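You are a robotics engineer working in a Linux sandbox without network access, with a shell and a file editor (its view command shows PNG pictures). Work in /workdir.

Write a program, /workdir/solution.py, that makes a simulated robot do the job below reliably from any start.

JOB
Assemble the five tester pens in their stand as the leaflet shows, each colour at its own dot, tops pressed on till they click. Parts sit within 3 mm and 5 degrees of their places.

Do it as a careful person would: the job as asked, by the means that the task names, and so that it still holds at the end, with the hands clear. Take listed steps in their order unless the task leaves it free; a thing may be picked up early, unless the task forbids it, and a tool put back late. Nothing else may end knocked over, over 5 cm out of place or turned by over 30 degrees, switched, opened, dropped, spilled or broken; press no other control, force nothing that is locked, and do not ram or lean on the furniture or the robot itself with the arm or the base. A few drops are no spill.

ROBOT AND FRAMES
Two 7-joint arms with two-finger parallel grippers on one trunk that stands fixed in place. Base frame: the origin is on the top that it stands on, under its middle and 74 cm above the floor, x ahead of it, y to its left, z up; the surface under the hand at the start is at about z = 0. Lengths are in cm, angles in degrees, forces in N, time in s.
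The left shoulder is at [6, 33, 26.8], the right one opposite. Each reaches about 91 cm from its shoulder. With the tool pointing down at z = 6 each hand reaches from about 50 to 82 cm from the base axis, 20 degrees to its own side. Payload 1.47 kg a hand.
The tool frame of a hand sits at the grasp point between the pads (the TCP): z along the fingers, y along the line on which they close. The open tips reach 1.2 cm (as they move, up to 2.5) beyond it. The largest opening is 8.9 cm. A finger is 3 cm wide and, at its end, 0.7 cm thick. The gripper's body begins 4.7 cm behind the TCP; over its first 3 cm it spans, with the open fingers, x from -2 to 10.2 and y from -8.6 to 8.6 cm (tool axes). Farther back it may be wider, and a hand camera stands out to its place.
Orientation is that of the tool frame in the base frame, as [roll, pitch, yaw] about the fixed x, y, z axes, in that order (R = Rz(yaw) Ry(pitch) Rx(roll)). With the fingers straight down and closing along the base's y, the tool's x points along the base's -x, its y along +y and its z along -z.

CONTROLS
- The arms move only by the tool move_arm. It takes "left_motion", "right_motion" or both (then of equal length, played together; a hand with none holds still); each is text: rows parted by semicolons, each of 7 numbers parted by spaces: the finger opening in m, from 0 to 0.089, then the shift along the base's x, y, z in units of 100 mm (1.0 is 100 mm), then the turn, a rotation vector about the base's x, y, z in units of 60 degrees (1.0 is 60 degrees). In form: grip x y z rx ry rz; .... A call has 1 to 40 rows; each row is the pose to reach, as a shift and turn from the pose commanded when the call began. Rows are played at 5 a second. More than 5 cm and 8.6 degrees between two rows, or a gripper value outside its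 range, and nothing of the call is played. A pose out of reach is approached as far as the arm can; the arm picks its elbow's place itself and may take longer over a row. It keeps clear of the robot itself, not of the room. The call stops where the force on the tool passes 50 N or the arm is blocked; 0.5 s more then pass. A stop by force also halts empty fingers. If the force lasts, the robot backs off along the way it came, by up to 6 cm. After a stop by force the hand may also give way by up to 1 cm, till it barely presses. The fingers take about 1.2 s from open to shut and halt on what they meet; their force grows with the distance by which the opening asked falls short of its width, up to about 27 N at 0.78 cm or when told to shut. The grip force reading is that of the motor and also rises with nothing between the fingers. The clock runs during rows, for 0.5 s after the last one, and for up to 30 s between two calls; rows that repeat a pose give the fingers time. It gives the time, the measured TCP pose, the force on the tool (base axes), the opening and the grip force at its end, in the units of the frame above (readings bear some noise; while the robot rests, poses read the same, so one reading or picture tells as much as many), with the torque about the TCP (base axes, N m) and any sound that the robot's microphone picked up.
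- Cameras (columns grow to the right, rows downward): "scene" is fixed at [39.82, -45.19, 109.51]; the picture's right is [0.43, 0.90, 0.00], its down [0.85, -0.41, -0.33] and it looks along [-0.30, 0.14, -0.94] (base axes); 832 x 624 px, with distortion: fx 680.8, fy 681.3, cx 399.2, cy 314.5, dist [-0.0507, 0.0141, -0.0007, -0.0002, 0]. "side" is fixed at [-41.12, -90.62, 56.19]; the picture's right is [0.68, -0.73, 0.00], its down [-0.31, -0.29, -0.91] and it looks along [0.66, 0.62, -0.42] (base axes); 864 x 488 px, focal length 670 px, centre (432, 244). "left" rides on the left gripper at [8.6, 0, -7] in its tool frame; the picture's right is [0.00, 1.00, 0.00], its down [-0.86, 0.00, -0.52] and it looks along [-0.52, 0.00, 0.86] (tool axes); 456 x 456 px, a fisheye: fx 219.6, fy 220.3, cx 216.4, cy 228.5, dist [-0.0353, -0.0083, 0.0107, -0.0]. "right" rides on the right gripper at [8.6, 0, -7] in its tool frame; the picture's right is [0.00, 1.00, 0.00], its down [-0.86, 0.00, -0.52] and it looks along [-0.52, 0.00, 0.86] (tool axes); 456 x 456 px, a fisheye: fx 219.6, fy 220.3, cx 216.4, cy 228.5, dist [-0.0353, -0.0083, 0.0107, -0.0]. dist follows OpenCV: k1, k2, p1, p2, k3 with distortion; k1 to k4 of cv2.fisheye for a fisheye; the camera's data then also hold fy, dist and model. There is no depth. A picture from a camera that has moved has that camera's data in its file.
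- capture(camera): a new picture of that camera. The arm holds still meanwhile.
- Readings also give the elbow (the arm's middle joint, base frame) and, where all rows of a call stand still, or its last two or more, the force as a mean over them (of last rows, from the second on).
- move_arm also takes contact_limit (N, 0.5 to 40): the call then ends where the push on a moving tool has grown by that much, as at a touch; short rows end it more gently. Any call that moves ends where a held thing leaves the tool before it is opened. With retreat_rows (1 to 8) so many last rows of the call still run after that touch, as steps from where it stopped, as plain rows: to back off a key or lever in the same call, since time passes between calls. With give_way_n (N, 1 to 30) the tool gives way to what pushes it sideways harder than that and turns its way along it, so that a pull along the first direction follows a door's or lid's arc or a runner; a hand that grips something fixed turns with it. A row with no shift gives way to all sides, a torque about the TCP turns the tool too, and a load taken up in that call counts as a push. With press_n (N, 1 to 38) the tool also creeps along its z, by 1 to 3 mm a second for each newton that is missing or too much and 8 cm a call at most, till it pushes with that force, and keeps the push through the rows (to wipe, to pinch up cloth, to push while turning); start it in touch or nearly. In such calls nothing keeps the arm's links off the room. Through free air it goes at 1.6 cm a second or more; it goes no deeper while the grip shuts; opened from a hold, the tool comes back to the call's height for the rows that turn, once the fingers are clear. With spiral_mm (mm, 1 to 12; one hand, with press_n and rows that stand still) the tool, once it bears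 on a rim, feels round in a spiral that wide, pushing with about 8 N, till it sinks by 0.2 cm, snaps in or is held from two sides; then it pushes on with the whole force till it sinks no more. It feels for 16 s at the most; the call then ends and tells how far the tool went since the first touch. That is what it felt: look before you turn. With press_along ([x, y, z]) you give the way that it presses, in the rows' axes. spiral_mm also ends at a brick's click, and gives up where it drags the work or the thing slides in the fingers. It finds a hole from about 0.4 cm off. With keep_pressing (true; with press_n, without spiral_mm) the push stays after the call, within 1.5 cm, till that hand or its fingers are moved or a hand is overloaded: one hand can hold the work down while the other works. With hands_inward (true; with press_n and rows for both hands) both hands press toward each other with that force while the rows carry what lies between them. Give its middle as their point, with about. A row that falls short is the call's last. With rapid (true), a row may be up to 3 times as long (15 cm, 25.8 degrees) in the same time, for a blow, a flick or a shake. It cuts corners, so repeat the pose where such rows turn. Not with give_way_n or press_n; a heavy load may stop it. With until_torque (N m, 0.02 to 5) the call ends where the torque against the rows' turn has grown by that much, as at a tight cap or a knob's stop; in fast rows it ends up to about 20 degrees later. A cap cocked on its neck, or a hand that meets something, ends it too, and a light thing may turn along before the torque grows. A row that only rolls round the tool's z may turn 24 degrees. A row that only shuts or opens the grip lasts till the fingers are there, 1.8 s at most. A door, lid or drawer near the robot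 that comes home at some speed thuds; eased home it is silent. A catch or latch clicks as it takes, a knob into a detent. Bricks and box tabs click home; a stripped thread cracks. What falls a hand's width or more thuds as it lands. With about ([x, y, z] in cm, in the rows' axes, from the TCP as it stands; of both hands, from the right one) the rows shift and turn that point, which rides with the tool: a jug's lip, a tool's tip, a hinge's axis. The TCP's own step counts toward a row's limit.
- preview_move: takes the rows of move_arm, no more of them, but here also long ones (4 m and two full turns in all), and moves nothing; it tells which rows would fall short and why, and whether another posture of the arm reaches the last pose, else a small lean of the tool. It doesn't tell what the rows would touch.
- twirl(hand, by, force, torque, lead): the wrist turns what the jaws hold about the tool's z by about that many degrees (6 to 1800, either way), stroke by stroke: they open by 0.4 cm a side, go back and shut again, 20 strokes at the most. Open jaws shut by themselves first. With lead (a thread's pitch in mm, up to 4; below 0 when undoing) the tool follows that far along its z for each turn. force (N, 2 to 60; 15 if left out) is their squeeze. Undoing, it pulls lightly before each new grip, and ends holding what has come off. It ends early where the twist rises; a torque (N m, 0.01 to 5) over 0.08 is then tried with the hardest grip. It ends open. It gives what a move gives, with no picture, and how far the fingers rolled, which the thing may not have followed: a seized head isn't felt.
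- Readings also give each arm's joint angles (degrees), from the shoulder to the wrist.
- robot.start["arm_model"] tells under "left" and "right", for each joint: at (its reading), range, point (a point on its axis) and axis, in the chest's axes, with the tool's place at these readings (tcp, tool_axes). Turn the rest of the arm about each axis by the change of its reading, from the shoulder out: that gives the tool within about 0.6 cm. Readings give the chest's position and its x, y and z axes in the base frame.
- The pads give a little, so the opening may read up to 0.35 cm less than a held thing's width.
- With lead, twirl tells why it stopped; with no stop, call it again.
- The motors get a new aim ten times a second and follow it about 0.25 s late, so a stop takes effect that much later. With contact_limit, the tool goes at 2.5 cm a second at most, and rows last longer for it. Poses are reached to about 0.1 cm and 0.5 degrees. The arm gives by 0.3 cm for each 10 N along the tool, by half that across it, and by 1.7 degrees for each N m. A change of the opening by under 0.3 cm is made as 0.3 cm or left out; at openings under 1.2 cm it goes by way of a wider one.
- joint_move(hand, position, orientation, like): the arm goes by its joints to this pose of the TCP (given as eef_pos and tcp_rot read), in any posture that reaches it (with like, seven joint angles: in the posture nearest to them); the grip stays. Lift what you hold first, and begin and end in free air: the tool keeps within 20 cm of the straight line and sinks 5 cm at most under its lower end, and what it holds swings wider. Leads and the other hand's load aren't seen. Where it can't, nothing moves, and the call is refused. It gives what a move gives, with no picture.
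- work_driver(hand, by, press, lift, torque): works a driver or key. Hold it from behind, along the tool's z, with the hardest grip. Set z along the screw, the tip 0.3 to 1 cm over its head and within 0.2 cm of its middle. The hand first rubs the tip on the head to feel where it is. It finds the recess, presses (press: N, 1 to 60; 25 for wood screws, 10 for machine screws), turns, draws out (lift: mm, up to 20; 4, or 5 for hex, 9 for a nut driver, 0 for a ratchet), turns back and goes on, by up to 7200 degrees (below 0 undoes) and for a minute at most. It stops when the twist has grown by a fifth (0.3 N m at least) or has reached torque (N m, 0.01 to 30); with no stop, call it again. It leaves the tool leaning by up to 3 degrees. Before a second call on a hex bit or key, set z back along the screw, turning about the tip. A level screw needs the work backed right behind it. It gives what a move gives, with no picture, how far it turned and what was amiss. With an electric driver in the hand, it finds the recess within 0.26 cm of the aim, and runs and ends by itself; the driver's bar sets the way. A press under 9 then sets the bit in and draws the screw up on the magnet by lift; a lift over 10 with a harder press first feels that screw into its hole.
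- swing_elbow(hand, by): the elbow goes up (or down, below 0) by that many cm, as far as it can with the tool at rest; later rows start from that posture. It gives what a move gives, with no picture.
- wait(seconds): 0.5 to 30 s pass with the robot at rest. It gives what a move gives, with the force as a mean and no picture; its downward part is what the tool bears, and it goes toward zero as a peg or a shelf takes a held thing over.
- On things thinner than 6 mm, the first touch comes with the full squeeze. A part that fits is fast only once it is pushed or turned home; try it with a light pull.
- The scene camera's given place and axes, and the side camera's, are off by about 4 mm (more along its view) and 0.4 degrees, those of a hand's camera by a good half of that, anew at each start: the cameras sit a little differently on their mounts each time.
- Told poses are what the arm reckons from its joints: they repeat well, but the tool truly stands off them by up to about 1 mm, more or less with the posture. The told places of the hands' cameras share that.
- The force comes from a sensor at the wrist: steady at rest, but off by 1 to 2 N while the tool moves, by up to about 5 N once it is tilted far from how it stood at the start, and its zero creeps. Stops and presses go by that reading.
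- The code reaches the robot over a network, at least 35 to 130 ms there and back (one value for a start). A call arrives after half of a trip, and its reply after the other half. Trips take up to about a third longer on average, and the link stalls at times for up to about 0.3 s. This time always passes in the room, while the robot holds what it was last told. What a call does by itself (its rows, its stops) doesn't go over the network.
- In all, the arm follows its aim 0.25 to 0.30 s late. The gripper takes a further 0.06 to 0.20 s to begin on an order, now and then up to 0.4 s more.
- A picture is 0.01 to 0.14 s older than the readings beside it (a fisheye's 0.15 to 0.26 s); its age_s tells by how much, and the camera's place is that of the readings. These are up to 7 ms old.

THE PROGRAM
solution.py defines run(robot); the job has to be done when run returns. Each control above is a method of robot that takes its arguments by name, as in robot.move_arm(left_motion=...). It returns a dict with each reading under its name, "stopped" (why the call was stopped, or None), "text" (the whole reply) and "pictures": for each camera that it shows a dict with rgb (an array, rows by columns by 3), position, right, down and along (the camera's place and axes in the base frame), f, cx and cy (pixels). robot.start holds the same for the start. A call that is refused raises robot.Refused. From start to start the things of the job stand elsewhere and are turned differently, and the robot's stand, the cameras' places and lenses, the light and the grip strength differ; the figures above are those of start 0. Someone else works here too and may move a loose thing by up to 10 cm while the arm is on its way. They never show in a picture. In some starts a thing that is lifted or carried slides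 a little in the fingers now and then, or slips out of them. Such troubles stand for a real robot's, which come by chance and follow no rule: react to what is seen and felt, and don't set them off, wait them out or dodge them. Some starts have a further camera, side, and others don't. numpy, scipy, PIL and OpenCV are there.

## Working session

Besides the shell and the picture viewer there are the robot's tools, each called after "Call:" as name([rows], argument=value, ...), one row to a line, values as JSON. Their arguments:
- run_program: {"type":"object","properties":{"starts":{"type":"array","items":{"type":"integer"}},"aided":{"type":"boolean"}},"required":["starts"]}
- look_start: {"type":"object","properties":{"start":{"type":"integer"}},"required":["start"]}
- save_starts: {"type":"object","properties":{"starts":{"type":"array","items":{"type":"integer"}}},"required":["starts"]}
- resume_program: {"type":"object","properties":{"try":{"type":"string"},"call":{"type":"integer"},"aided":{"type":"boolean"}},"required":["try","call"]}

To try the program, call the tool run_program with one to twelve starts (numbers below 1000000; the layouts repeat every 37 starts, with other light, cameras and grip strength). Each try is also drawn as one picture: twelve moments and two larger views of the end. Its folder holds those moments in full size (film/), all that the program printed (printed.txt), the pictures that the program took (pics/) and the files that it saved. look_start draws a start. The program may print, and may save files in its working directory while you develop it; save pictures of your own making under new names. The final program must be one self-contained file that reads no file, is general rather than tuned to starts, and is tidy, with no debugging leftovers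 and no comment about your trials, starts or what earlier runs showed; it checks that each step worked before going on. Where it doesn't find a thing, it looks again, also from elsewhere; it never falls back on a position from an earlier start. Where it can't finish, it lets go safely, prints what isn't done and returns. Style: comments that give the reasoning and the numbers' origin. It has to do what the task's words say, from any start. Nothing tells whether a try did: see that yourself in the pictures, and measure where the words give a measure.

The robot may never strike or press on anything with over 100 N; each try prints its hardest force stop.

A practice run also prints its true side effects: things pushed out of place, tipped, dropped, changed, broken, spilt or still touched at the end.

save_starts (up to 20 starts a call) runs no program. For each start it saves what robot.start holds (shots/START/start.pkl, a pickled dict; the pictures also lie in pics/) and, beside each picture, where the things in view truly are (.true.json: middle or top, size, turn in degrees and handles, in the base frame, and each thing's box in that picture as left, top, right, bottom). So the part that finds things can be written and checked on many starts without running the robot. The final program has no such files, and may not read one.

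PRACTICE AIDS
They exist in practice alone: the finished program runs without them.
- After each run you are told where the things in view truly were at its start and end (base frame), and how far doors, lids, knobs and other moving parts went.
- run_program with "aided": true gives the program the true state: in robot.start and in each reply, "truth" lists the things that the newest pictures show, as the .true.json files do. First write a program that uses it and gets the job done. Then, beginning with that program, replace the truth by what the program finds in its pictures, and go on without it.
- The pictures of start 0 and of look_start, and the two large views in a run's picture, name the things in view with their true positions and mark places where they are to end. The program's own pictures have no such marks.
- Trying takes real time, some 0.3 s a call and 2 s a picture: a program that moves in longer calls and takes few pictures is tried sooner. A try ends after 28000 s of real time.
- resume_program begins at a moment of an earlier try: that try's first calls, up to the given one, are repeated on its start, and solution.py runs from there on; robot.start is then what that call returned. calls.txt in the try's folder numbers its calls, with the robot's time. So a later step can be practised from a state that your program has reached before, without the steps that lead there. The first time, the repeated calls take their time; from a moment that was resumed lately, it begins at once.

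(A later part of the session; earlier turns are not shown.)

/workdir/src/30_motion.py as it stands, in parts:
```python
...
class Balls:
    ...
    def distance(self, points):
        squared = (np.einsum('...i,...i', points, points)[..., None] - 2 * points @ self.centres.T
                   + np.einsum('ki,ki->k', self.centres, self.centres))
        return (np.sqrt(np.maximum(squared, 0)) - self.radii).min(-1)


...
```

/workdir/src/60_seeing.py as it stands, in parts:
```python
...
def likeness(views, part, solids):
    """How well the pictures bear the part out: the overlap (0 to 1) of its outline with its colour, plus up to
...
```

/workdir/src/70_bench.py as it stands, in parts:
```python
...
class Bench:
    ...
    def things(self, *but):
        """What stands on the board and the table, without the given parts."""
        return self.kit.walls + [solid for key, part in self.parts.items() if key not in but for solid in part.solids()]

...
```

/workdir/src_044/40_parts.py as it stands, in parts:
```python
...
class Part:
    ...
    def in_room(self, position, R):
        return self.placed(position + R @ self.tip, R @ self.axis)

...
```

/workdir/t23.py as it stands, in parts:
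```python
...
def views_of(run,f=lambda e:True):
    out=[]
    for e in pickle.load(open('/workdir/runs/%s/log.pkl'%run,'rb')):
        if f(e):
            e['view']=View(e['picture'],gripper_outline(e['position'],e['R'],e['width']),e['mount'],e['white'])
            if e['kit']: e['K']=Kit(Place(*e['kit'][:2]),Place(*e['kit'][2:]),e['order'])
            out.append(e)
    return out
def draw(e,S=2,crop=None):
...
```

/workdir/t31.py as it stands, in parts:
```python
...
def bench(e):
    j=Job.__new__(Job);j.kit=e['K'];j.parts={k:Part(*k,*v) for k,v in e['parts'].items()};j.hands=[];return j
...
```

```bash
cd /workdir; for s in 131 136; do echo == $s; cut -c1-190 runs/047_start$s/printed.txt | head -70; done
```

```text
== 131
#421 push r [ 8.5  0.  90.  10. ] [ 0.03 -5.9 ] f 4 c2.8 gone 5.9
  #424 LOST top red
  #424 search top red
  #446 WRONG top red [  1.86 -36.52  -5.11] tilt 90
#452 take top red l [22.   2.8 -1. ] c1.8/8 op 2.3 [  1.86 -36.52  -5.11] tilt 90
  #459 GLANCE red top [ 0.3  -0.03  0.  ] [  1.56 -36.49  -5.11] tilt 90
Setback: the fingers closed to 0.5 cm on the red top
  #464 move l [23.76, -14.54, 8.97] F [-0.6, 1.2, 0.7] w 2.27 []
  #468 WRONG top red [  1.85 -36.59  -5.11] tilt 90
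#468 take top red l [22.   2.8  1. ] c1.8/7 op 2.3 [  1.85 -36.59  -5.11] tilt 90
  #473 GLANCE red top None [  1.85 -36.59  -5.11] tilt 90
Setback: the red top is not where it was
  #471 join l [23.44, -14.44, 16.96] F [-0.3, 1.3, 0.5] w 2.27 []
  #479 WRONG top red [  1.85 -36.61  -5.11] tilt 90
#479 take top red l [22.   2.8 -1. ] c1.8/7 op 2.3 [  1.85 -36.61  -5.11] tilt 90
  #482 GLANCE red top [ 0.41 -0.11  0.  ] [  1.44 -36.5   -5.11] tilt 90
Setback: the fingers closed to 0.4 cm on the red top
  #489 move l [23.91, -14.47, 8.84] F [-0.3, 1.1, 0.4] w 2.27 []
  #493 WRONG top red [  1.87 -36.61  -5.11] tilt 90
#493 take top red l [22.   2.8  1. ] c1.7/8 op 2.3 [  1.87 -36.61  -5.11] tilt 90
  #497 GLANCE red top None [  1.87 -36.61  -5.11] tilt 90
Setback: the fingers closed to 0.4 cm on the red top
  #501 move l [23.38, -14.36, 8.93] F [-0.4, 0.8, 0.5] w 2.27 []
  #506 WRONG top red [  1.89 -36.61  -5.11] tilt 90
#506 take top red l [22.   2.8 -1. ] c1.5/8 op 2.3 [  1.89 -36.61  -5.11] tilt 90
  #509 GLANCE red top [ 0.42 -0.11  0.  ] [  1.46 -36.5   -5.11] tilt 90
Setback: the fingers closed to 0.4 cm on the red top
  #514 move l [23.83, -14.49, 8.83] F [-0.2, 1.3, 0.6] w 2.32 []
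  #518 WRONG top red [  1.78 -36.6   -5.11] tilt 90
#518 take top red l [30.   2.5  1. ] c0.5/7 op 2.3 [  1.78 -36.6   -5.11] tilt 90
  #522 GLANCE red top None [  1.78 -36.6   -5.11] tilt 90
Setback: the fingers closed to 0.5 cm on the red top
  #526 move l [23.41, -14.3, 9.01] F [-0.3, 1.4, 0.3] w 2.32 []
  #531 WRONG top red [  1.85 -36.59  -5.11] tilt 90
#531 take top red l [30.   2.5 -1. ] c0.3/7 op 2.3 [  1.85 -36.59  -5.11] tilt 90
  #534 GLANCE red top [ 0.16 -0.04  0.  ] [  1.68 -36.55  -5.11] tilt 90
Setback: the fingers closed to 0.5 cm on the red top
  #539 move l [23.4, -14.37, 9.0] F [-0.4, 1.6, 0.1] w 2.24 []
  #543 WRONG top red [  1.77 -36.61  -5.11] tilt 90
#543 take top red l [30.   2.5  1. ] c0.7/9 op 2.3 [  1.77 -36.61  -5.11] tilt 90
  #547 GLANCE red top None [  1.77 -36.61  -5.11] tilt 90
Setback: the fingers closed to 0.3 cm on the red top
  #551 move l [23.38, -14.25, 8.9] F [-0.5, 1.6, 0.3] w 2.32 []
Setback: the fingers met something on their way down
  #561 move r [26.94, -49.94, 3.83] F [-0.6, -0.2, 1.0] w 4.32 ['stopped in row 7 (right h
  #612 NO SNAP ('top', 'blue') 0.79*
  #625 push_home top blue
  #633 straighten top blue
END missing [('top', 'red')] n 658 cpu 73
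== 136
  #479 other posture [ -5. -60. -54. 135.  49.  -2. -78.] [ -25.  -40.  -48.  129.   88.   20. -103.]
#523 push r [ 8.5  0.  90.   0.1] [-0.01 -6.4 ] f 4 c4.3 gone 6.4
  #526 LOST top red
  #526 search top red
  #549 WRONG top red [  3.74 -34.35  -5.09] tilt 90
#554 take top red r [38.   2.3 -1. ] c0.5/8 op 2.3 [  3.74 -34.35  -5.09] tilt 90
  #562 GLANCE red top [-0.02  0.07  0.  ] [  3.76 -34.42  -5.09] tilt 90
Setback: the fingers closed to 0.3 cm on the red top
  #568 move r [17.9, -19.26, 8.94] F [0.8, 0.6, -0.7] w 2.28 []
  #572 WRONG top red [  3.8  -34.4   -5.09] tilt 90
#572 take top red r [22.   2.8  1. ] c0.5/8 op 2.3 [  3.8  -34.4   -5.09] tilt 90
  #577 GLANCE red top None [  3.8  -34.4   -5.09] tilt 90
Setback: the red top is not where it was
  #575 join r [18.25, -19.44, 16.93] F [0.9, 0.5, -0.3] w 2.28 []
  #583 WRONG top red [  3.76 -34.39  -5.09] tilt 90
#583 take top red r [22.   2.8 -1. ] c0.5/9 op 2.3 [  3.76 -34.39  -5.09] tilt 90
  #587 GLANCE red top [ 0.58 -0.04  0.  ] [  3.18 -34.35  -5.09] tilt 90
Setback: the fingers closed to 0.4 cm on the red top
  #592 move r [18.9, -19.49, 8.95] F [0.5, 0.2, -0.5] w 2.32 []
  #596 WRONG top red [  3.75 -34.39  -5.09] tilt 90
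Setback: the fingers met something on their way down
  #604 move r [21.05, -53.12, 4.44] F [0.0, -0.1, 0.6] w 2.92 ['stopped in row 6 (right ha
Setback: the fingers met something on their way down
  #620 move r [21.43, -53.2, 4.55] F [0.3, -0.2, 0.5] w 2.92 ['stopped in row 5 (right han
Setback: the fingers met something on their way down
  #631 move r [21.47, -53.17, 4.6] F [0.4, -0.5, 2.1] w 2.92 ['stopped in row 5 (right han
#635 take top red r [  6. -10.] c0.5/6 op 2.0 [  3.65 -34.29  -5.09] tilt 90
  #647 GLANCE red top None [  3.65 -34.29  -5.09] tilt 90
Setback: the fingers closed to 0.0 cm on the red top
  #652 move r [17.9, -19.33, 8.72] F [0.2, 0.0, -0.3] w 2.0 []
  #656 WRONG top red [  3.63 -34.29  -5.09] tilt 90
#656 take top red r [22.   2.8  1. ] c0.5/9 op 2.3 [  3.63 -34.29  -5.09] tilt 90
  #662 GLANCE red top None [  3.63 -34.29  -5.09] tilt 90
Setback: the fingers closed to 0.4 cm on the red top
  #667 move r [18.31, -19.46, 8.94] F [0.6, 0.2, -0.5] w 2.28 []
  #673 WRONG top red [  3.61 -34.3   -5.09] tilt 90
Setback: the fingers met something on their way down
  #684 move r [21.24, -53.21, 4.33] F [0.3, -0.4, 0.6] w 3.12 ['stopped in row 6 (right ha
Setback: the fingers met something on their way down
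  #701 move r [21.13, -53.29, 4.13] F [0.2, -0.3, 0.2] w 3.08 ['stopped in row 6 (right ha
#705 take top red r [  6. -10.] c0.5/7 op 2.0 [  3.71 -34.1   -5.09] tilt 90
  #714 GLANCE red top None [  3.71 -34.1   -5.09] tilt 90
Setback: the fingers closed to 0.0 cm on the red top
  #718 move r [17.66, -19.38, 8.79] F [0.2, 0.1, 0.0] w 2.0 []
  #722 WRONG top red [  3.76 -34.08  -5.09] tilt 90
Setback: the fingers met something on their way down
  #731 move r [21.26, -53.12, 3.98] F [0.0, 0.0, 0.0] w 3.28 ['stopped in row 7 (right han
  #734 other posture [ 30. -85. -34. 152.  38. -30. -59.] [-41. -54. -15. 144. 120.  40. -98.]
#740 take top red r [ 5. 10.] c0.6/8 op 2.2 [  3.86 -33.88  -5.09] tilt 90
  #749 GLANCE red top None [  3.86 -33.88  -5.09] tilt 90
Setback: the fingers closed to 0.0 cm on the red top
  #753 move r [17.5, -19.28, 8.74] F [0.1, 0.2, -0.1] w 2.2 []
  #760 WRONG top red [  3.87 -33.87  -5.09] tilt 90
Setback: the fingers met something on their way down
  #769 move r [21.26, -53.13, 3.83] F [0.0, -0.2, 1.0] w 3.52 ['stopped in row 6 (right ha
#773 take top red r [  6. -10.] c0.5/8 op 2.0 [  3.97 -33.57  -5.09] tilt 90
  #780 GLANCE red top None [  3.97 -33.57  -5.09] tilt 90
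Setback: the fingers closed to 0.0 cm on the red top
  #786 move r [17.46, -19.44, 8.79] F [-0.1, 0.1, -0.1] w 2.0 []
  #852 seat top orange 3 [ 0.12 -0.15 -0.06] true [-0.04 -0.03 -0.04]
  #852 straighten top orange
  #883 seat top black 3 [ 0.12 -0.11 -0.2 ] true [-0.05 -0.03 -0.04]
  #883 seat top orange 3 [ 0.04 -0.15  0.02] true [-0.04 -0.03 -0.04]
  #883 straighten top black
  #909 seat top black 3 [ 0.13 -0.1  -0.21] true [-0.05 -0.03 -0.04]
END missing [('top', 'red')] n 911 cpu 143
```

```bash
cd /workdir; cat t23.py; cat t31.py; cat ed.py; ls runs/047_start131
```

```text
from t14 import *
def views_of(run,f=lambda e:True):
    out=[]
    for e in pickle.load(open('/workdir/runs/%s/log.pkl'%run,'rb')):
        if f(e):
            e['view']=View(e['picture'],gripper_outline(e['position'],e['R'],e['width']),e['mount'],e['white'])
            if e['kit']: e['K']=Kit(Place(*e['kit'][:2]),Place(*e['kit'][2:]),e['order'])
            out.append(e)
    return out
def draw(e,S=2,crop=None):
    v=e['view'];im=cv2.resize(np.ascontiguousarray(e['picture']['rgb'][...,::-1]),None,fx=S,fy=S,interpolation=cv2.INTER_CUBIC)
    for b in e['K'].wood+[e['K'].holder,e['K'].plate]:
        c=np.array([(1,1),(1,-1),(-1,-1),(-1,1),(1,1)])
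        P=np.concatenate([b.centre+np.linspace(np.append(a,1)*b.half,np.append(d,1)*b.half,30)@b.axes.T for a,d in zip(c,c[1:])])
        for p in ((v.project(P[v.sees(P)])+.5)*S).astype(int): cv2.circle(im,p.tolist(),1,(255,0,255),-1)
    for k,(t,a) in e['parts'].items():
        P=Part(*k,t,a);P=P.at(np.array([0,P.length]))
        if v.sees(P).any() and k[0]=='top':
            p=((v.project(P)+.5)*S).astype(int);cv2.line(im,p[0].tolist(),p[1].tolist(),(255,255,0),1);cv2.circle(im,p[1].tolist(),3,(255,255,0),1)
    cv2.putText(im,'%d %s'%(e['n'],e['tag']),(4,16),0,.6,(0,255,255))
    return im
if __name__=='__main__':
    ns=[int(a) for a in sys.argv[2:]]
    cv2.imwrite('v/a.png',np.hstack([draw(e) for e in views_of(sys.argv[1],lambda e:e['n'] in ns)]))
from t23 import *
import sys,copy
def bench(e):
    j=Job.__new__(Job);j.kit=e['K'];j.parts={k:Part(*k,*v) for k,v in e['parts'].items()};j.hands=[];return j
def offs(j,key,views,align=True):
    if align:
        vs=[]
        for v in views:
            s=j.stand_in(v);v=copy.copy(v)
            if s: v.place=v.place+j.kit.stand.origin-s.origin
            else: print('no stand')
            vs.append(v)
        views=vs
    seat,solids=j.kit.fitted(*key),j.things(*pen(key[1]))
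    sp=(.3,.3,.3 if len(views)>1 else 0,0,0,0)
    fits=[fit_part(views,seat.placed(seat.tip+r*UP,UP),solids,sp) for r in (0,1.2,2.4)]
    sc=[likeness(views,f,solids) or 0 for f in fits]
    return fits[int(np.argmax(sc))].tip-seat.tip,np.array(sc)
if __name__=='__main__':
  for run in sys.argv[1:]:
    E=views_of(run,lambda e:e['tag']=='fit' and not e['held'])
    for e in E:
        j=bench(e);key=e['cur'];t=e['truth'].get('%s %s'%key[::-1]);b=e['truth'].get('%s barrel'%key[1])
        print(run,e['n'],key,*offs(j,key,[e['view']]),offs(j,key,[e['view']],False)[0][:2],'true',t and np.array(t['centre'])-j.kit.fitted(*key).centre,t and t['tilt'])
def sub(f,a,b,n=1):
    s=open(f).read(); assert s.count(a)>=1,(f,a); open(f,'w').write(s.replace(a,b) if n==0 else s.replace(a,b,n))
def between(f,a,b,new):
    s=open(f).read(); i=s.index(a); j=s.index(b,i) if b else len(s); open(f,'w').write(s[:i]+new+s[j:])
all.txt
calls.txt
film
film.png
log.pkl
pics
printed.txt
solution.py
state_230.pkl
state_247.pkl
state_266.pkl
state_283.pkl
state_305.pkl
state_322.pkl
state_338.pkl
state_342.pkl
state_345.pkl
state_363.pkl
state_392.pkl
state_412.pkl
state_421.pkl
state_446.pkl
state_452.pkl
state_465.pkl
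state_468.pkl
state_474.pkl
state_479.pkl
state_490.pkl
state_493.pkl
state_502.pkl
state_506.pkl
state_515.pkl
state_518.pkl
state_527.pkl
state_531.pkl
state_540.pkl
state_543.pkl
state_552.pkl
state_562.pkl
state_565.pkl
state_579.pkl
state_582.pkl
state_647.pkl
state_barrel.pkl
state_refill.pkl
state_top.pkl
```

```bash
cd /workdir; for s in 139 141 143 129; do echo == $s; cut -c1-150 runs/047_start$s/printed.txt | head -22; done; OMP_NUM_THREADS=1 python3 - <<'P'
from t23 import *
for s in (131,136,139,141,143):
    print(s,[(e['n'],e['tag'][:5]) for e in views_of('047_start%d'%s,lambda e:e['n']>330)][:26])
P
```

```text
== 139
#434 push r [  5.  24. -90. -10.] [-0.   4.6] f 15 c1.7 gone 4.2
  #467 review stand [21.23 -0.23  5.96] 1.5 board [22.21 -0.08  0.94] 1.4
#573 push l [ 8.5 14.  90.   0.1] [ 0.15 -6.4 ] f 4 c1.9 gone 6.4
  #577 LOST top red
  #577 search top red
  #600 WRONG top red [  2.29 -35.11  -5.11] tilt 90
#605 take top red l [ 6.  -0.1] c0.3/3 op 2.0 [  2.29 -35.11  -5.11] tilt 90
  #612 GLANCE red top [0. 0. 0.] [  2.29 -35.11  -5.11] tilt 90
Setback: the fingers closed to 0.0 cm on the red top
  #616 move l [18.31, -0.23, 8.52] F [-0.4, 0.5, -1.0] w 2.0 []
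  #620 LOST top red
  #620 search top red
  #629 LOST top red
  #629 search top red
#652 push l [  5.   24.  -90.   -0.1] [ 0.11 -4.4 ] f 4 c2.2 gone 4.4
#665 push l [  5.   24.  -90.   -0.1] [ 0.06 -2.4 ] f 4 c4.9 gone 2.4
  #765 other posture [ 46. -54.   3. 120.  22.  16.   3.] [ 27. -55.  10. 117.  53.  25. -18.]
END missing [] n 872 cpu 122
== 141
#441 push r [  5.  24. -90. -40.] [ 4.6  -0.01] f 15 c3.3 gone 4.3
  #475 review stand [ 27.93 -14.64   5.93] 2.7 board [ 28.92 -14.6    0.93] 3.0
#586 push r [ 8.5  0.  90.  -0.1] [ 0.34 -6.39] f 4 c3.1 gone 6.4
  #591 LOST top blue
  #591 search top blue
  #669 WRONG top blue [  5.69 -37.25  -5.08] tilt 90
#674 take top blue r [ 5. 10.] c1.2/3 op 3.1 [  5.69 -37.25  -5.08] tilt 90
  #680 GLANCE blue top None [  5.69 -37.25  -5.08] tilt 90
Setback: the blue top is not where it was
  #678 join r [25.11, -10.5, 16.79] F [-1.1, 0.4, -1.1] w 3.04 []
  #685 WRONG top blue [  5.78 -37.18  -5.08] tilt 90
#685 take top blue l [22.   2.8  1. ] c2.6/8 op 2.3 [  5.78 -37.18  -5.08] tilt 90
  #693 GLANCE blue top None [  5.78 -37.18  -5.08] tilt 90
Setback: the blue top is not where it was
  #691 join l [25.3, -10.77, 16.94] F [0.2, -0.2, 0.8] w 2.16 []
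  #698 WRONG top blue [  5.72 -37.22  -5.08] tilt 90
#698 take top blue l [30.   2.5 -1. ] c1.0/3 op 2.3 [  5.72 -37.22  -5.08] tilt 90
  #701 GLANCE blue top [0.19 0.09 0.  ] [  5.53 -37.31  -5.08] tilt 90
Setback: the fingers closed to 0.3 cm on the blue top
  #705 move l [25.41, -10.39, 8.93] F [0.0, -0.1, 0.8] w 2.28 []
  #709 WRONG top blue [  5.79 -37.23  -5.08] tilt 90
#709 take top blue l [30.   2.5 -1. ] c0.9/4 op 2.3 [  5.79 -37.23  -5.08] tilt 90
== 143
  #389 feel ('top', 'green') 0.06* 0.73*
#402 push l [  5.  24.  90. -10.] [ 4.6  -0.01] f 15 c1.5 gone 4.2
  #436 review stand [23.1   5.42  5.94] 3.3 board [24.05  5.46  0.93] 3.0
  #491 LEANS green top [ 0.36  0.13 -0.04] tilt 2
#552 push l [  8.5   0.  -90.  -10. ] [ 0.34 -6.39] f 4 c2.0 gone 6.4
  #555 LOST top blue
  #555 search top blue
  #574 WRONG top blue [  5.06 -35.49  -5.09] tilt 90
#579 take top blue l [22.   2.8 -1. ] c0.5/6 op 2.3 [  5.06 -35.49  -5.09] tilt 90
  #586 GLANCE blue top [0.51 0.02 0.  ] [  4.54 -35.51  -5.09] tilt 90
Setback: the fingers closed to 0.4 cm on the blue top
  #590 move l [20.86, 9.52, 8.87] F [0.4, 0.0, -0.9] w 2.26 []
  #596 WRONG top blue [  5.13 -35.46  -5.09] tilt 90
#596 take top blue l [22.   2.8 -1. ] c0.5/7 op 2.3 [  5.13 -35.46  -5.09] tilt 90
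  #602 GLANCE blue top [0.58 0.06 0.  ] [  4.55 -35.52  -5.09] tilt 90
Setback: the fingers closed to 0.4 cm on the blue top
  #606 move l [20.9, 9.54, 8.9] F [0.3, 0.3, -1.0] w 2.29 []
  #611 LOST top blue
  #611 search top blue
  #617 LOST top blue
  #617 search top blue
  #623 LOST top blue
== 129
  #512 join r [26.12, -52.07, 11.26] F [-0.3, -2.4, 1.1] w 0.0 ['stopped (right hand): the held thing left the tool; the commanded pose is now the mea
Setback: the right arm was stopped on its way
  #512 join r [26.12, -52.07, 11.26] F [-0.3, -2.4, 1.1] w 0.0 ['stopped (right hand): the
Setback: the black top slipped from the fingers
  #513 search top black
  #519 WRONG top black [ 1.59 19.85 -0.1 ] tilt 90
  #523 WRONG top black [ 8.64  9.15 -0.1 ] tilt 90
Setback: the black top does not show plainly
  #526 join r [27.77, -68.41, 9.43] F [0.3, -0.7, 0.8] w 0.0 []
END missing [] n 587 cpu 68
131 [(333, 'fit'), (342, 'look_'), (345, 'look_'), (349, 'glanc'), (356, 'fit'), (371, 'glanc'), (380, 'fit'), (384, 'look_'), (397, 'glanc'), (406, 'fit'), (424, 'look_'), (427, 'look_'), (430, 'look_'), (433, 'look_'), (436, 'look_'), (439, 'look_'), (446, 'look_'), (452, 'look_'), (459, 'glanc'), (468, 'look_'), (473, 'glanc'), (479, 'look_'), (482, 'glanc'), (493, 'look_'), (497, 'glanc'), (506, 'look_')]
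136 [(331, 'look_'), (343, 'glanc'), (351, 'fit'), (355, 'look_'), (366, 'glanc'), (373, 'fit'), (377, 'look_'), (390, 'look_'), (393, 'look_'), (396, 'look_'), (404, 'glanc'), (413, 'fit'), (416, 'look_'), (433, 'glanc'), (444, 'fit'), (448, 'look_'), (463, 'glanc'), (485, 'look_'), (489, 'glanc'), (499, 'fit'), (505, 'look_'), (526, 'look_'), (529, 'look_'), (532, 'look_'), (535, 'look_'), (538, 'look_')]
139 [(335, 'glanc'), (344, 'fit'), (353, 'look_'), (356, 'look_'), (359, 'look_'), (366, 'glanc'), (375, 'fit'), (379, 'look_'), (392, 'look_'), (399, 'glanc'), (408, 'fit'), (411, 'look_'), (423, 'look_'), (438, 'look_'), (441, 'look_'), (445, 'look_'), (450, 'look_'), (454, 'look_'), (458, 'look_'), (461, 'look_'), (464, 'look_'), (467, 'look_'), (521, 'look_'), (528, 'look_'), (531, 'look_'), (538, 'glanc')]
141 [(333, 'fit'), (342, 'look_'), (347, 'look_'), (350, 'look_'), (353, 'look_'), (363, 'glanc'), (373, 'fit'), (376, 'look_'), (392, 'glanc'), (404, 'look_'), (410, 'glanc'), (421, 'fit'), (425, 'look_'), (445, 'look_'), (448, 'look_'), (452, 'look_'), (455, 'look_'), (458, 'look_'), (463, 'look_'), (469, 'look_'), (472, 'look_'), (475, 'look_'), (529, 'look_'), (532, 'look_'), (535, 'look_'), (539, 'glanc')]
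143 [(336, 'fit'), (346, 'look_'), (349, 'look_'), (352, 'look_'), (356, 'glanc'), (363, 'fit'), (375, 'glanc'), (384, 'fit'), (406, 'look_'), (409, 'look_'), (414, 'look_'), (417, 'look_'), (420, 'look_'), (426, 'look_'), (430, 'look_'), (433, 'look_'), (436, 'look_'), (491, 'look_'), (494, 'look_'), (497, 'look_'), (501, 'glanc'), (516, 'look_'), (521, 'glanc'), (529, 'fit'), (533, 'look_'), (555, 'look_')]
```

```bash
cd /workdir; cat > t50.py <<'P'
from t23 import *
rows=[]
for s,ns in ((131,(384,424)),(136,(505,526)),(141,(0,591)),(143,(533,555))):
    E=views_of('047_start%d'%s)
    a=[e for e in E if e['n']==ns[1]][0]
    i=E.index(a) if False else [k for k,e in enumerate(E) if e is a][0]
    b=[e for e in E[:i] if e['tag']=='look_at'][-1]
    for e in (b,a):
        print(s,e['n'],{k:(np.round(t['centre'],1).tolist(),t['tilt']) for k,t in e['truth'].items() if k.endswith('top') and t['centre'][2]<5})
    rows.append(np.vstack([draw(b)[100:700,150:750],draw(a)[100:700,150:750]]))
cv2.imwrite('v/a.png',cv2.resize(np.hstack(rows),None,fx=.8,fy=.8,interpolation=cv2.INTER_AREA))
P
OMP_NUM_THREADS=1 python3 t50.py
```

```text
131 384 {'black top': ([22.6, -40.5, 3.5], 0), 'blue top': ([26.7, -44.1, 1.5], 90), 'red top': ([27.4, -47.6, 1.5], 90)}
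131 424 {'blue top': ([27.2, -49.8, 1.5], 90), 'red top': ([25.8, -50.9, 1.5], 90)}
136 505 {'black top': ([22.4, -47.9, 1.5], 90), 'red top': ([22.3, -51.5, 1.5], 90)}
136 526 {'black top': ([20.9, -53.2, 1.5], 90), 'red top': ([22.6, -53.8, 1.5], 90)}
141 569 {'black top': ([30.8, -41.8, 1.5], 90), 'blue top': ([31.0, -45.0, 1.5], 90)}
141 591 {'black top': ([29.9, -47.0, 1.5], 90), 'blue top': ([31.6, -47.7, 1.5], 90)}
143 533 {'black top': ([24.7, -19.8, 1.5], 90), 'blue top': ([25.5, -22.7, 1.5], 90)}
143 555 {'black top': ([25.0, -24.9, 1.5], 90), 'blue top': ([26.0, -26.0, 1.5], 90)}
```

View /workdir/v/a.png

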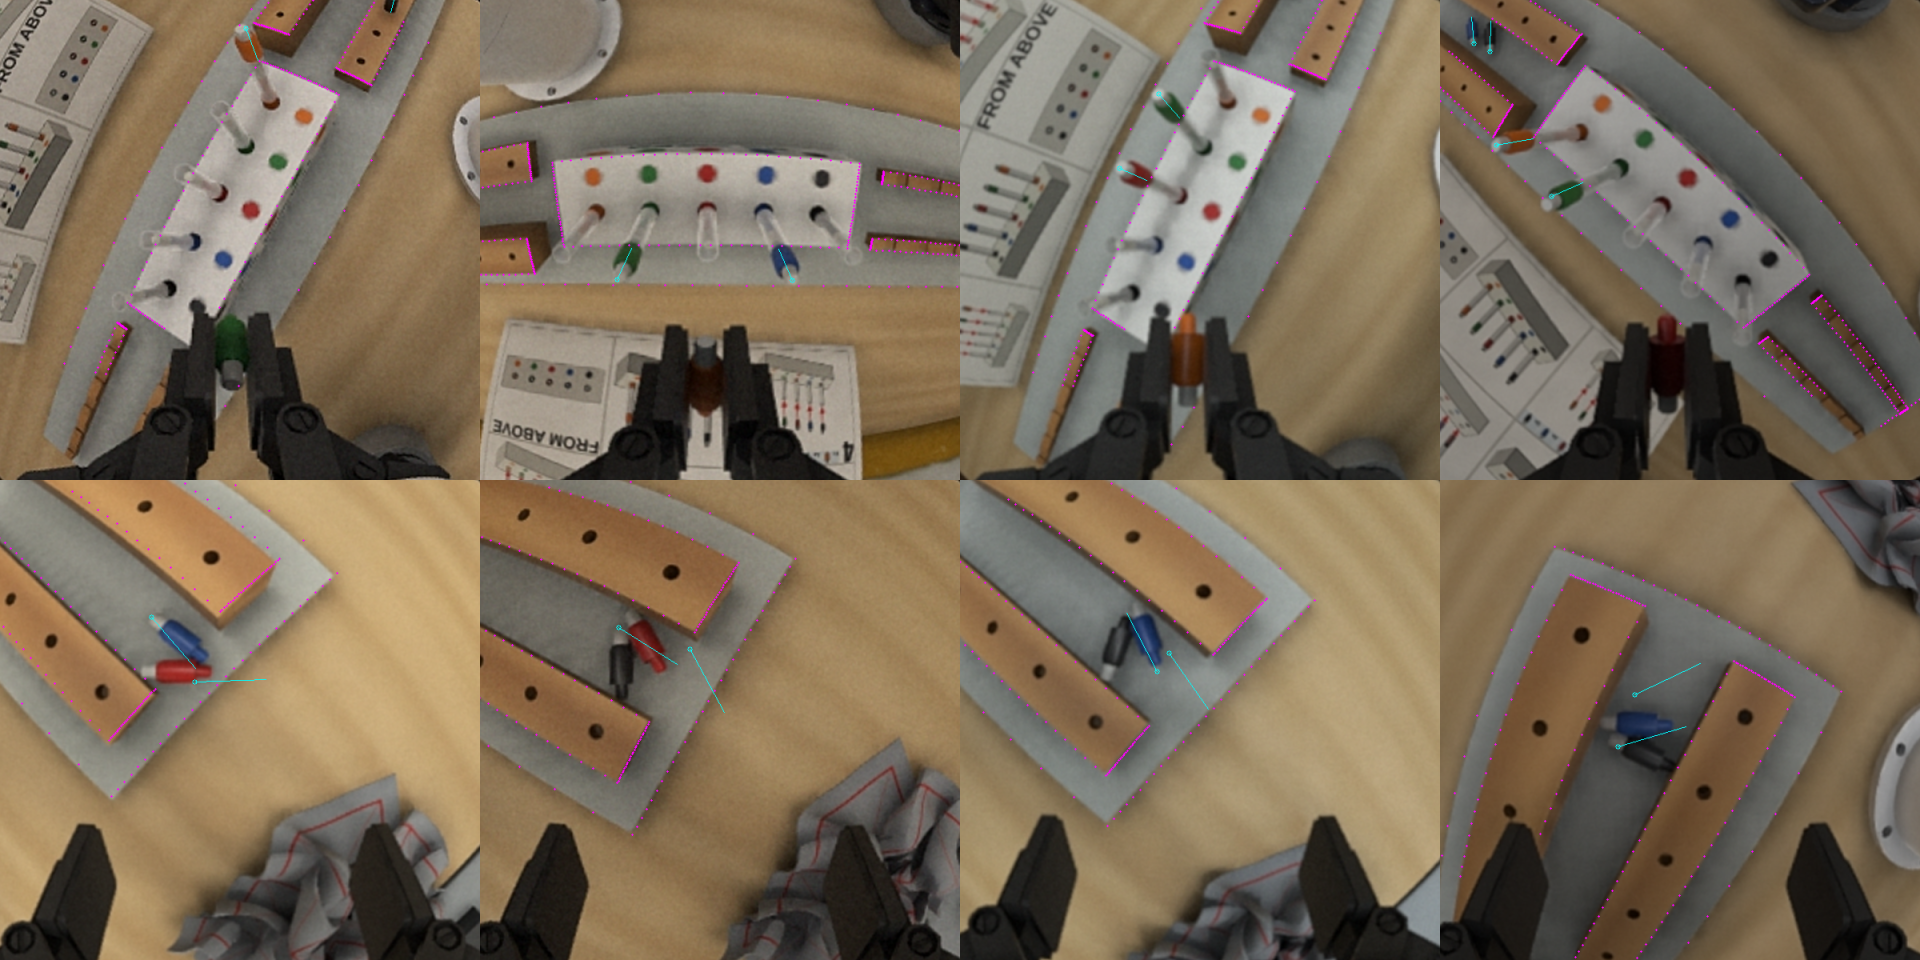

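```bash
cd /workdir; sed -n 22,70p runs/047_start143/printed.txt | cut -c1-170; cat > t51.py <<'P'
from t31 import *
import glob,os
res=collections.defaultdict(list)
for run in sorted(glob.glob('runs/04[5-7]_*')):
    run=os.path.basename(run)
    E=views_of(run,lambda e:e['kit'] and e['order'] and e['tag']=='look_at')
    for e,nx in zip(E,E[1:]):
        j=bench(nx)
        for k,p in j.parts.items():
            t=e['truth'].get(p.name)
            if k[0]=='top' and not p.upright and (k not in e['parts'] or np.any(e['parts'][k][0]!=p.tip)):
                s=likeness([e['view']],p,j.things(k))
                if s is None: continue
                ok=t and np.linalg.norm(t['centre']-p.centre)<.6
                where='stand' if p.centre[2]>5 else 'plate' if j.kit.plate.distance(p.centre)<.9 else 'table'
                res[bool(ok),where,k[1]=='black'].append(s)
for k,v in sorted(res.items()): print(k,len(v),np.percentile(v,[0,10,50,90,100]))
P
OMP_NUM_THREADS=1 python3 t51.py
```

```text
  #623 LOST top blue
Setback: the blue top does not show plainly
  #621 join l [16.83, 5.09, 15.32] F [1.0, 0.8, -0.7] w 2.29 []
  #624 search top blue
  #630 LOST top blue
  #630 search top blue
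  #636 LOST top blue
  #636 search top blue
  #642 LOST top blue
Setback: the blue top does not show plainly
  #640 join l [16.82, 5.2, 15.37] F [1.3, 0.8, -0.7] w 2.29 []
  #643 search top blue
  #649 WRONG top blue [  4.79 -35.45  -5.09] tilt 90
Setback: the fingers met something on their way down
  #659 move l [24.8, -25.02, 4.7] F [0.2, 0.2, 0.2] w 2.0 ['stopped in row 5 (left hand): 
Setback: the fingers met something on their way down
  #670 move l [25.32, -25.07, 4.77] F [0.3, -0.2, -0.4] w 2.0 ['stopped in row 5 (left han
Setback: the fingers met something on their way down
  #682 move l [24.85, -25.04, 4.73] F [0.3, 0.0, 0.0] w 2.0 ['stopped in row 6 (left hand)
Setback: the fingers met something on their way down
  #694 move l [25.32, -25.04, 4.75] F [0.6, 0.1, 0.3] w 2.0 ['stopped in row 5 (left hand)
#701 take top blue l [ 0.  -0.1] c0.3/4 op 2.0 [  4.79 -35.45  -5.09] tilt 90
  #706 GLANCE blue top None [  4.79 -35.45  -5.09] tilt 90
Setback: the fingers closed to 0.0 cm on the blue top
  #713 move l [20.05, 9.43, 8.54] F [0.3, 0.1, -0.5] w 2.0 []
  #720 LOST top blue
  #720 search top blue
  #726 LOST top blue
  #726 search top blue
#755 push l [  8.5  14.  -90.  -10. ] [ 0.34 -6.39] f 4 c2.2 gone 6.3
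  #831 feel ('top', 'blue') -0.02* -0.00* -0.01* -0.01* 0.80*
  #833 NO SNAP ('top', 'blue') -0.02* -0.00* -0.01* -0.01* 0.80*
  #840 LEANS blue top [-28.96  -2.16 -13.74] tilt 90
  #847 seat top blue 3 None true [-28.96  -2.16 -13.74]
  #847 seat top green 3 [0.45 0.06 0.09] true [ 0.36  0.13 -0.04]
  #847 straighten top blue
Setback: the fingers missed the blue top
  #858 join r [24.14, 5.14, 23.83] F [0.8, 0.1, 0.2] w 2.33 []
  #860 search top blue
  #869 WRONG top blue [-26.58  -2.06  -5.99] tilt 90
#893 take top blue r [ 5. 10.] c0.8/5 op 2.4 [-26.58  -2.06  -5.99] tilt 90
  #902 GLANCE blue top None [-26.58  -2.06  -5.99] tilt 90
Setback: the fingers closed to 0.0 cm on the blue top
  #906 move r [20.05, 9.79, 8.75] F [0.7, 0.4, 0.3] w 2.41 []
  #912 WRONG top blue [-26.59  -2.06  -5.99] tilt 90
#912 take top blue r [  6. -10.] c0.5/5 op 2.1 [-26.59  -2.06  -5.99] tilt 90
  #916 GLANCE blue top [0.31 0.05 0.  ] [-26.9   -2.11  -5.99] tilt 90
Setback: the fingers closed to 0.0 cm on the blue top
  #921 move r [20.13, 9.63, 8.72] F [1.0, 0.4, 0.5] w 2.07 []
(False, 'plate', False) 8 [0.   0.   0.   0.08 0.12]
(False, 'plate', True) 5 [0.   0.   0.01 0.13 0.15]
(False, 'stand', False) 44 [0.49 0.5  0.52 0.54 0.56]
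(False, 'table', False) 24 [0.   0.   0.   0.   0.08]
(False, 'table', True) 7 [0.   0.   0.   0.82 0.89]
(True, 'plate', False) 97 [0.6  0.82 0.96 1.03 1.08]
(True, 'plate', True) 50 [0.6  0.78 0.87 0.92 1.02]
(True, 'table', False) 16 [0.86 0.91 1.   1.02 1.04]
(True, 'table', True) 3 [0.95 0.95 0.96 0.98 0.98]
```

```bash
cd /workdir; grep -E '^  #(7[5-9][0-9]|8[0-3][0-9]) ' runs/047_start143/all.txt | grep -v 'joint_step' | cut -c1-175 | sed -e 's/\[-\?[0-9.]*, -\?[0-9.]*, -\?[0-9.]*, .*$//' | tail -50; OMP_NUM_THREADS=1 python3 - <<'P'
from t23 import *
E=views_of('047_start143',lambda e:750<e['n']<845)
print([(e['n'],e['tag'],e['held'] and e['held'][0]) for e in E])
a=[e for e in E if e['tag']=='fit'][-1]
b=[e for e in E if e['tag']=='glance'][-1]
c=views_of('047_start129',lambda e:e['n'] in(519,523))
cv2.imwrite('v/a.png',cv2.resize(np.hstack([draw(b),draw(a)]+[draw(x) for x in c]),None,fx=.55,fy=.55,interpolation=cv2.INTER_AREA))
print(a['truth'].get('blue top'),Part(*a['held'][0],*a['held'][1:]).in_room(a['position'],a['R']).centre)
P
```

```text
  #781 move l [25.94, 48.64, 10.52] F [0.1, 0.0, -0.3] w 4.48 [] let_go set_down 
  #782 join l [40.44, 45.75, 31.27] F [2.3, 1.6, -0.6] w 4.48 [] <genexpr> travel 
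  #783 join l [42.94, 15.64, 37.01] F [0.2, 1.0, -1.0] w 4.48 [] <genexpr> travel 
  #784 join l [33.24, -4.37, 21.84] F [-1.3, -0.6, -0.5] w 4.48 [] <genexpr> travel 
  #785 join l [22.21, -25.4, 10.29] F [-1.2, -0.5, -0.5] w 4.51 [] <genexpr> travel 
  #788 join l [37.23, -4.67, 24.68] F [-0.3, 0.6, -0.9] w 4.48 [] <genexpr> travel 
  #789 join l [37.47, 19.49, 31.48] F [0.8, 1.3, -1.2] w 4.48 [] <genexpr> travel 
  #790 join l [31.98, 41.39, 18.65] F [3.0, 2.1, -0.8] w 4.48 [] <genexpr> travel 
  #791 join l [28.38, 42.21, 9.46] F [1.4, 0.2, -0.7] w 4.48 [] <genexpr> travel 
  #794 move r [39.27, -24.13, 78.29] F [0.1, -0.1, 0.2] w 2.29 [] set_opening visit 
  #795 join l [31.72, 44.71, 16.16] F [1.8, 1.2, -0.4] w 4.48 [] <genexpr> travel 
  #796 join l [38.14, 45.96, 31.25] F [2.3, 1.8, -1.0] w 4.48 [] <genexpr> travel 
  #797 join l [39.18, 24.02, 78.31] F [-1.6, 0.7, -2.3] w 4.48 [] <genexpr> travel 
  #798 join r [51.75, 11.95, 60.95] F [0.1, -0.3, 0.8] w 2.29 [] <genexpr> travel 
  #799 join r [44.68, 35.13, 38.63] F [0.0, -0.5, 0.5] w 2.29 [] <genexpr> travel 
  #800 join r [26.73, 47.19, 10.95] F [0.7, -0.2, 0.6] w 2.29 [] <genexpr> travel 
  #803 move r [26.57, 47.33, 5.04] F [0.7, -0.2, 0.3] w 2.29 [] reach lower 
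  #804 move r [26.49, 47.41, 3.07] F [0.5, -0.2, 0.5] w 2.29 [] lower take 
  #805 move r [26.49, 47.41, 3.07] F [0.4, -0.3, 0.6] w 1.26 [] set_opening take 
  #806 move r [26.47, 47.42, 11.09] F [0.4, -0.5, 0.4] w 1.26 [] take f 
  #807 join r [26.44, 33.17, 10.06] F [0.2, 0.2, 0.5] w 1.26 [] <genexpr> travel 
  #808 join r [23.92, 14.8, 20.68] F [0.2, 0.2, 0.3] w 1.26 [] <genexpr> travel 
  #809 join r [23.47, 12.01, 20.9] F [0.4, 0.3, 0.5] w 1.26 [] <genexpr> travel 
  #812 move r [23.4, 12.04, 16.59] F [0.2, 0.2, 0.6] w 1.26 [] reach fit 
  #813 move r [23.4, 12.07, 15.96] F [0.2, 0.4, 1.4] w 1.26 ['stopped in row 9 (right hand): the force on the tool changed by as much as was asked; the commanded pose now l'] 
  #814 move r [23.29, 12.03, 16.52] F [0.3, 0.4, 0.3] w 1.26 [] insert f 
  #815 move r [23.45, 12.34, 16.5] F [0.2, 0.4, 0.1] w 1.26 [] aim feel 
  #816 move r [23.41, 12.34, 16.53] F [0.1, 0.4, 0.2] w 1.26 [] aim feel 
  #817 move r [23.43, 12.34, 15.94] F [0.3, 0.6, 1.4] w 1.26 ['stopped in row 9 (right hand): the force on the tool changed by as much as was asked; the commanded pose now l']
  #818 move r [23.4, 12.35, 16.54] F [0.5, 0.2, 0.3] w 1.26 [] insert f 
  #819 move r [23.33, 11.64, 16.54] F [0.4, 0.7, 0.3] w 1.26 [] aim feel 
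  #820 move r [23.53, 11.83, 16.51] F [0.2, 0.7, 0.2] w 1.26 [] aim feel 
  #821 move r [23.38, 11.77, 16.53] F [0.1, 0.7, 0.0] w 1.26 [] aim feel 
  #822 move r [23.41, 11.75, 15.95] F [0.3, 0.3, 1.6] w 1.26 ['stopped in row 9 (right hand): the force on the tool changed by as much as was asked; the commanded pose now l']
  #823 move r [23.38, 11.74, 16.55] F [0.5, 0.5, 0.7] w 1.26 [] insert f 
  #824 move r [23.69, 12.2, 16.54] F [0.0, 0.4, 0.4] w 1.26 [] aim feel 
  #825 move r [23.57, 12.23, 16.55] F [0.3, 0.2, 0.2] w 1.26 [] aim feel 
  #826 move r [23.7, 12.18, 16.52] F [0.0, 0.2, 0.5] w 1.26 [] aim feel 
  #827 move r [23.71, 12.17, 15.95] F [0.4, 0.3, 1.5] w 1.26 ['stopped in row 8 (right hand): the force on the tool changed by as much as was asked; the commanded pose now l']
  #828 move r [23.71, 12.19, 16.53] F [0.4, 0.4, 0.6] w 1.26 [] insert f 
  #829 move r [23.1, 11.81, 16.5] F [0.5, 0.6, 0.5] w 1.26 [] aim feel 
  #830 move r [23.24, 11.88, 16.57] F [0.3, 0.5, 0.4] w 1.26 [] aim feel 
  #831 move r [23.19, 11.89, 15.14] F [0.5, 0.6, 1.4] w 1.26 ['stopped in row 17 (right hand): the force on the tool changed by as much as was asked; the commanded pose now ']
  #832 move r [23.15, 12.0, 15.09] F [-0.4, 0.6, 15.2] w 1.26 [] press f 
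  #833 move r [23.14, 12.01, 15.07] F [-2.0, 0.2, 18.1] w 1.26 [] press f 
  #834 move r [23.14, 11.95, 15.09] F [-1.4, 0.6, 7.3] w 1.26 [] fit advance 
  #835 move r [23.15, 11.91, 15.11] F [0.4, 0.5, 0.5] w 2.15 [] set_opening let_go 
  #836 move r [23.24, 11.94, 21.86] F [0.5, 0.5, 0.3] w 2.15 [] let_go fit 
  #837 join r [23.15, 11.13, 24.92] F [0.3, 0.5, 0.5] w 2.15 [] <genexpr> travel 
  #838 join r [21.36, 4.9, 24.08] F [0.5, 0.4, 0.2] w 2.15 [] <genexpr> travel 
[(758, 'look_at', None), (761, 'look_at', None), (766, 'glance', None), (787, 'look_at', None), (793, 'look_at', None), (802, 'glance', None), (811, 'fit', ('top', 'blue')), (840, 'look_at', None), (843, 'look_at', None)]
{'name': 'blue pen top', 'centre': [23.7, 9.6, 20.1], 'size': [1.3, 1.3, 3.6], 'yaw': -30.0, 'tilt': 0, 'foot_top_z': [18.3, 21.9]} [23.71  9.64 20.1 ]
```

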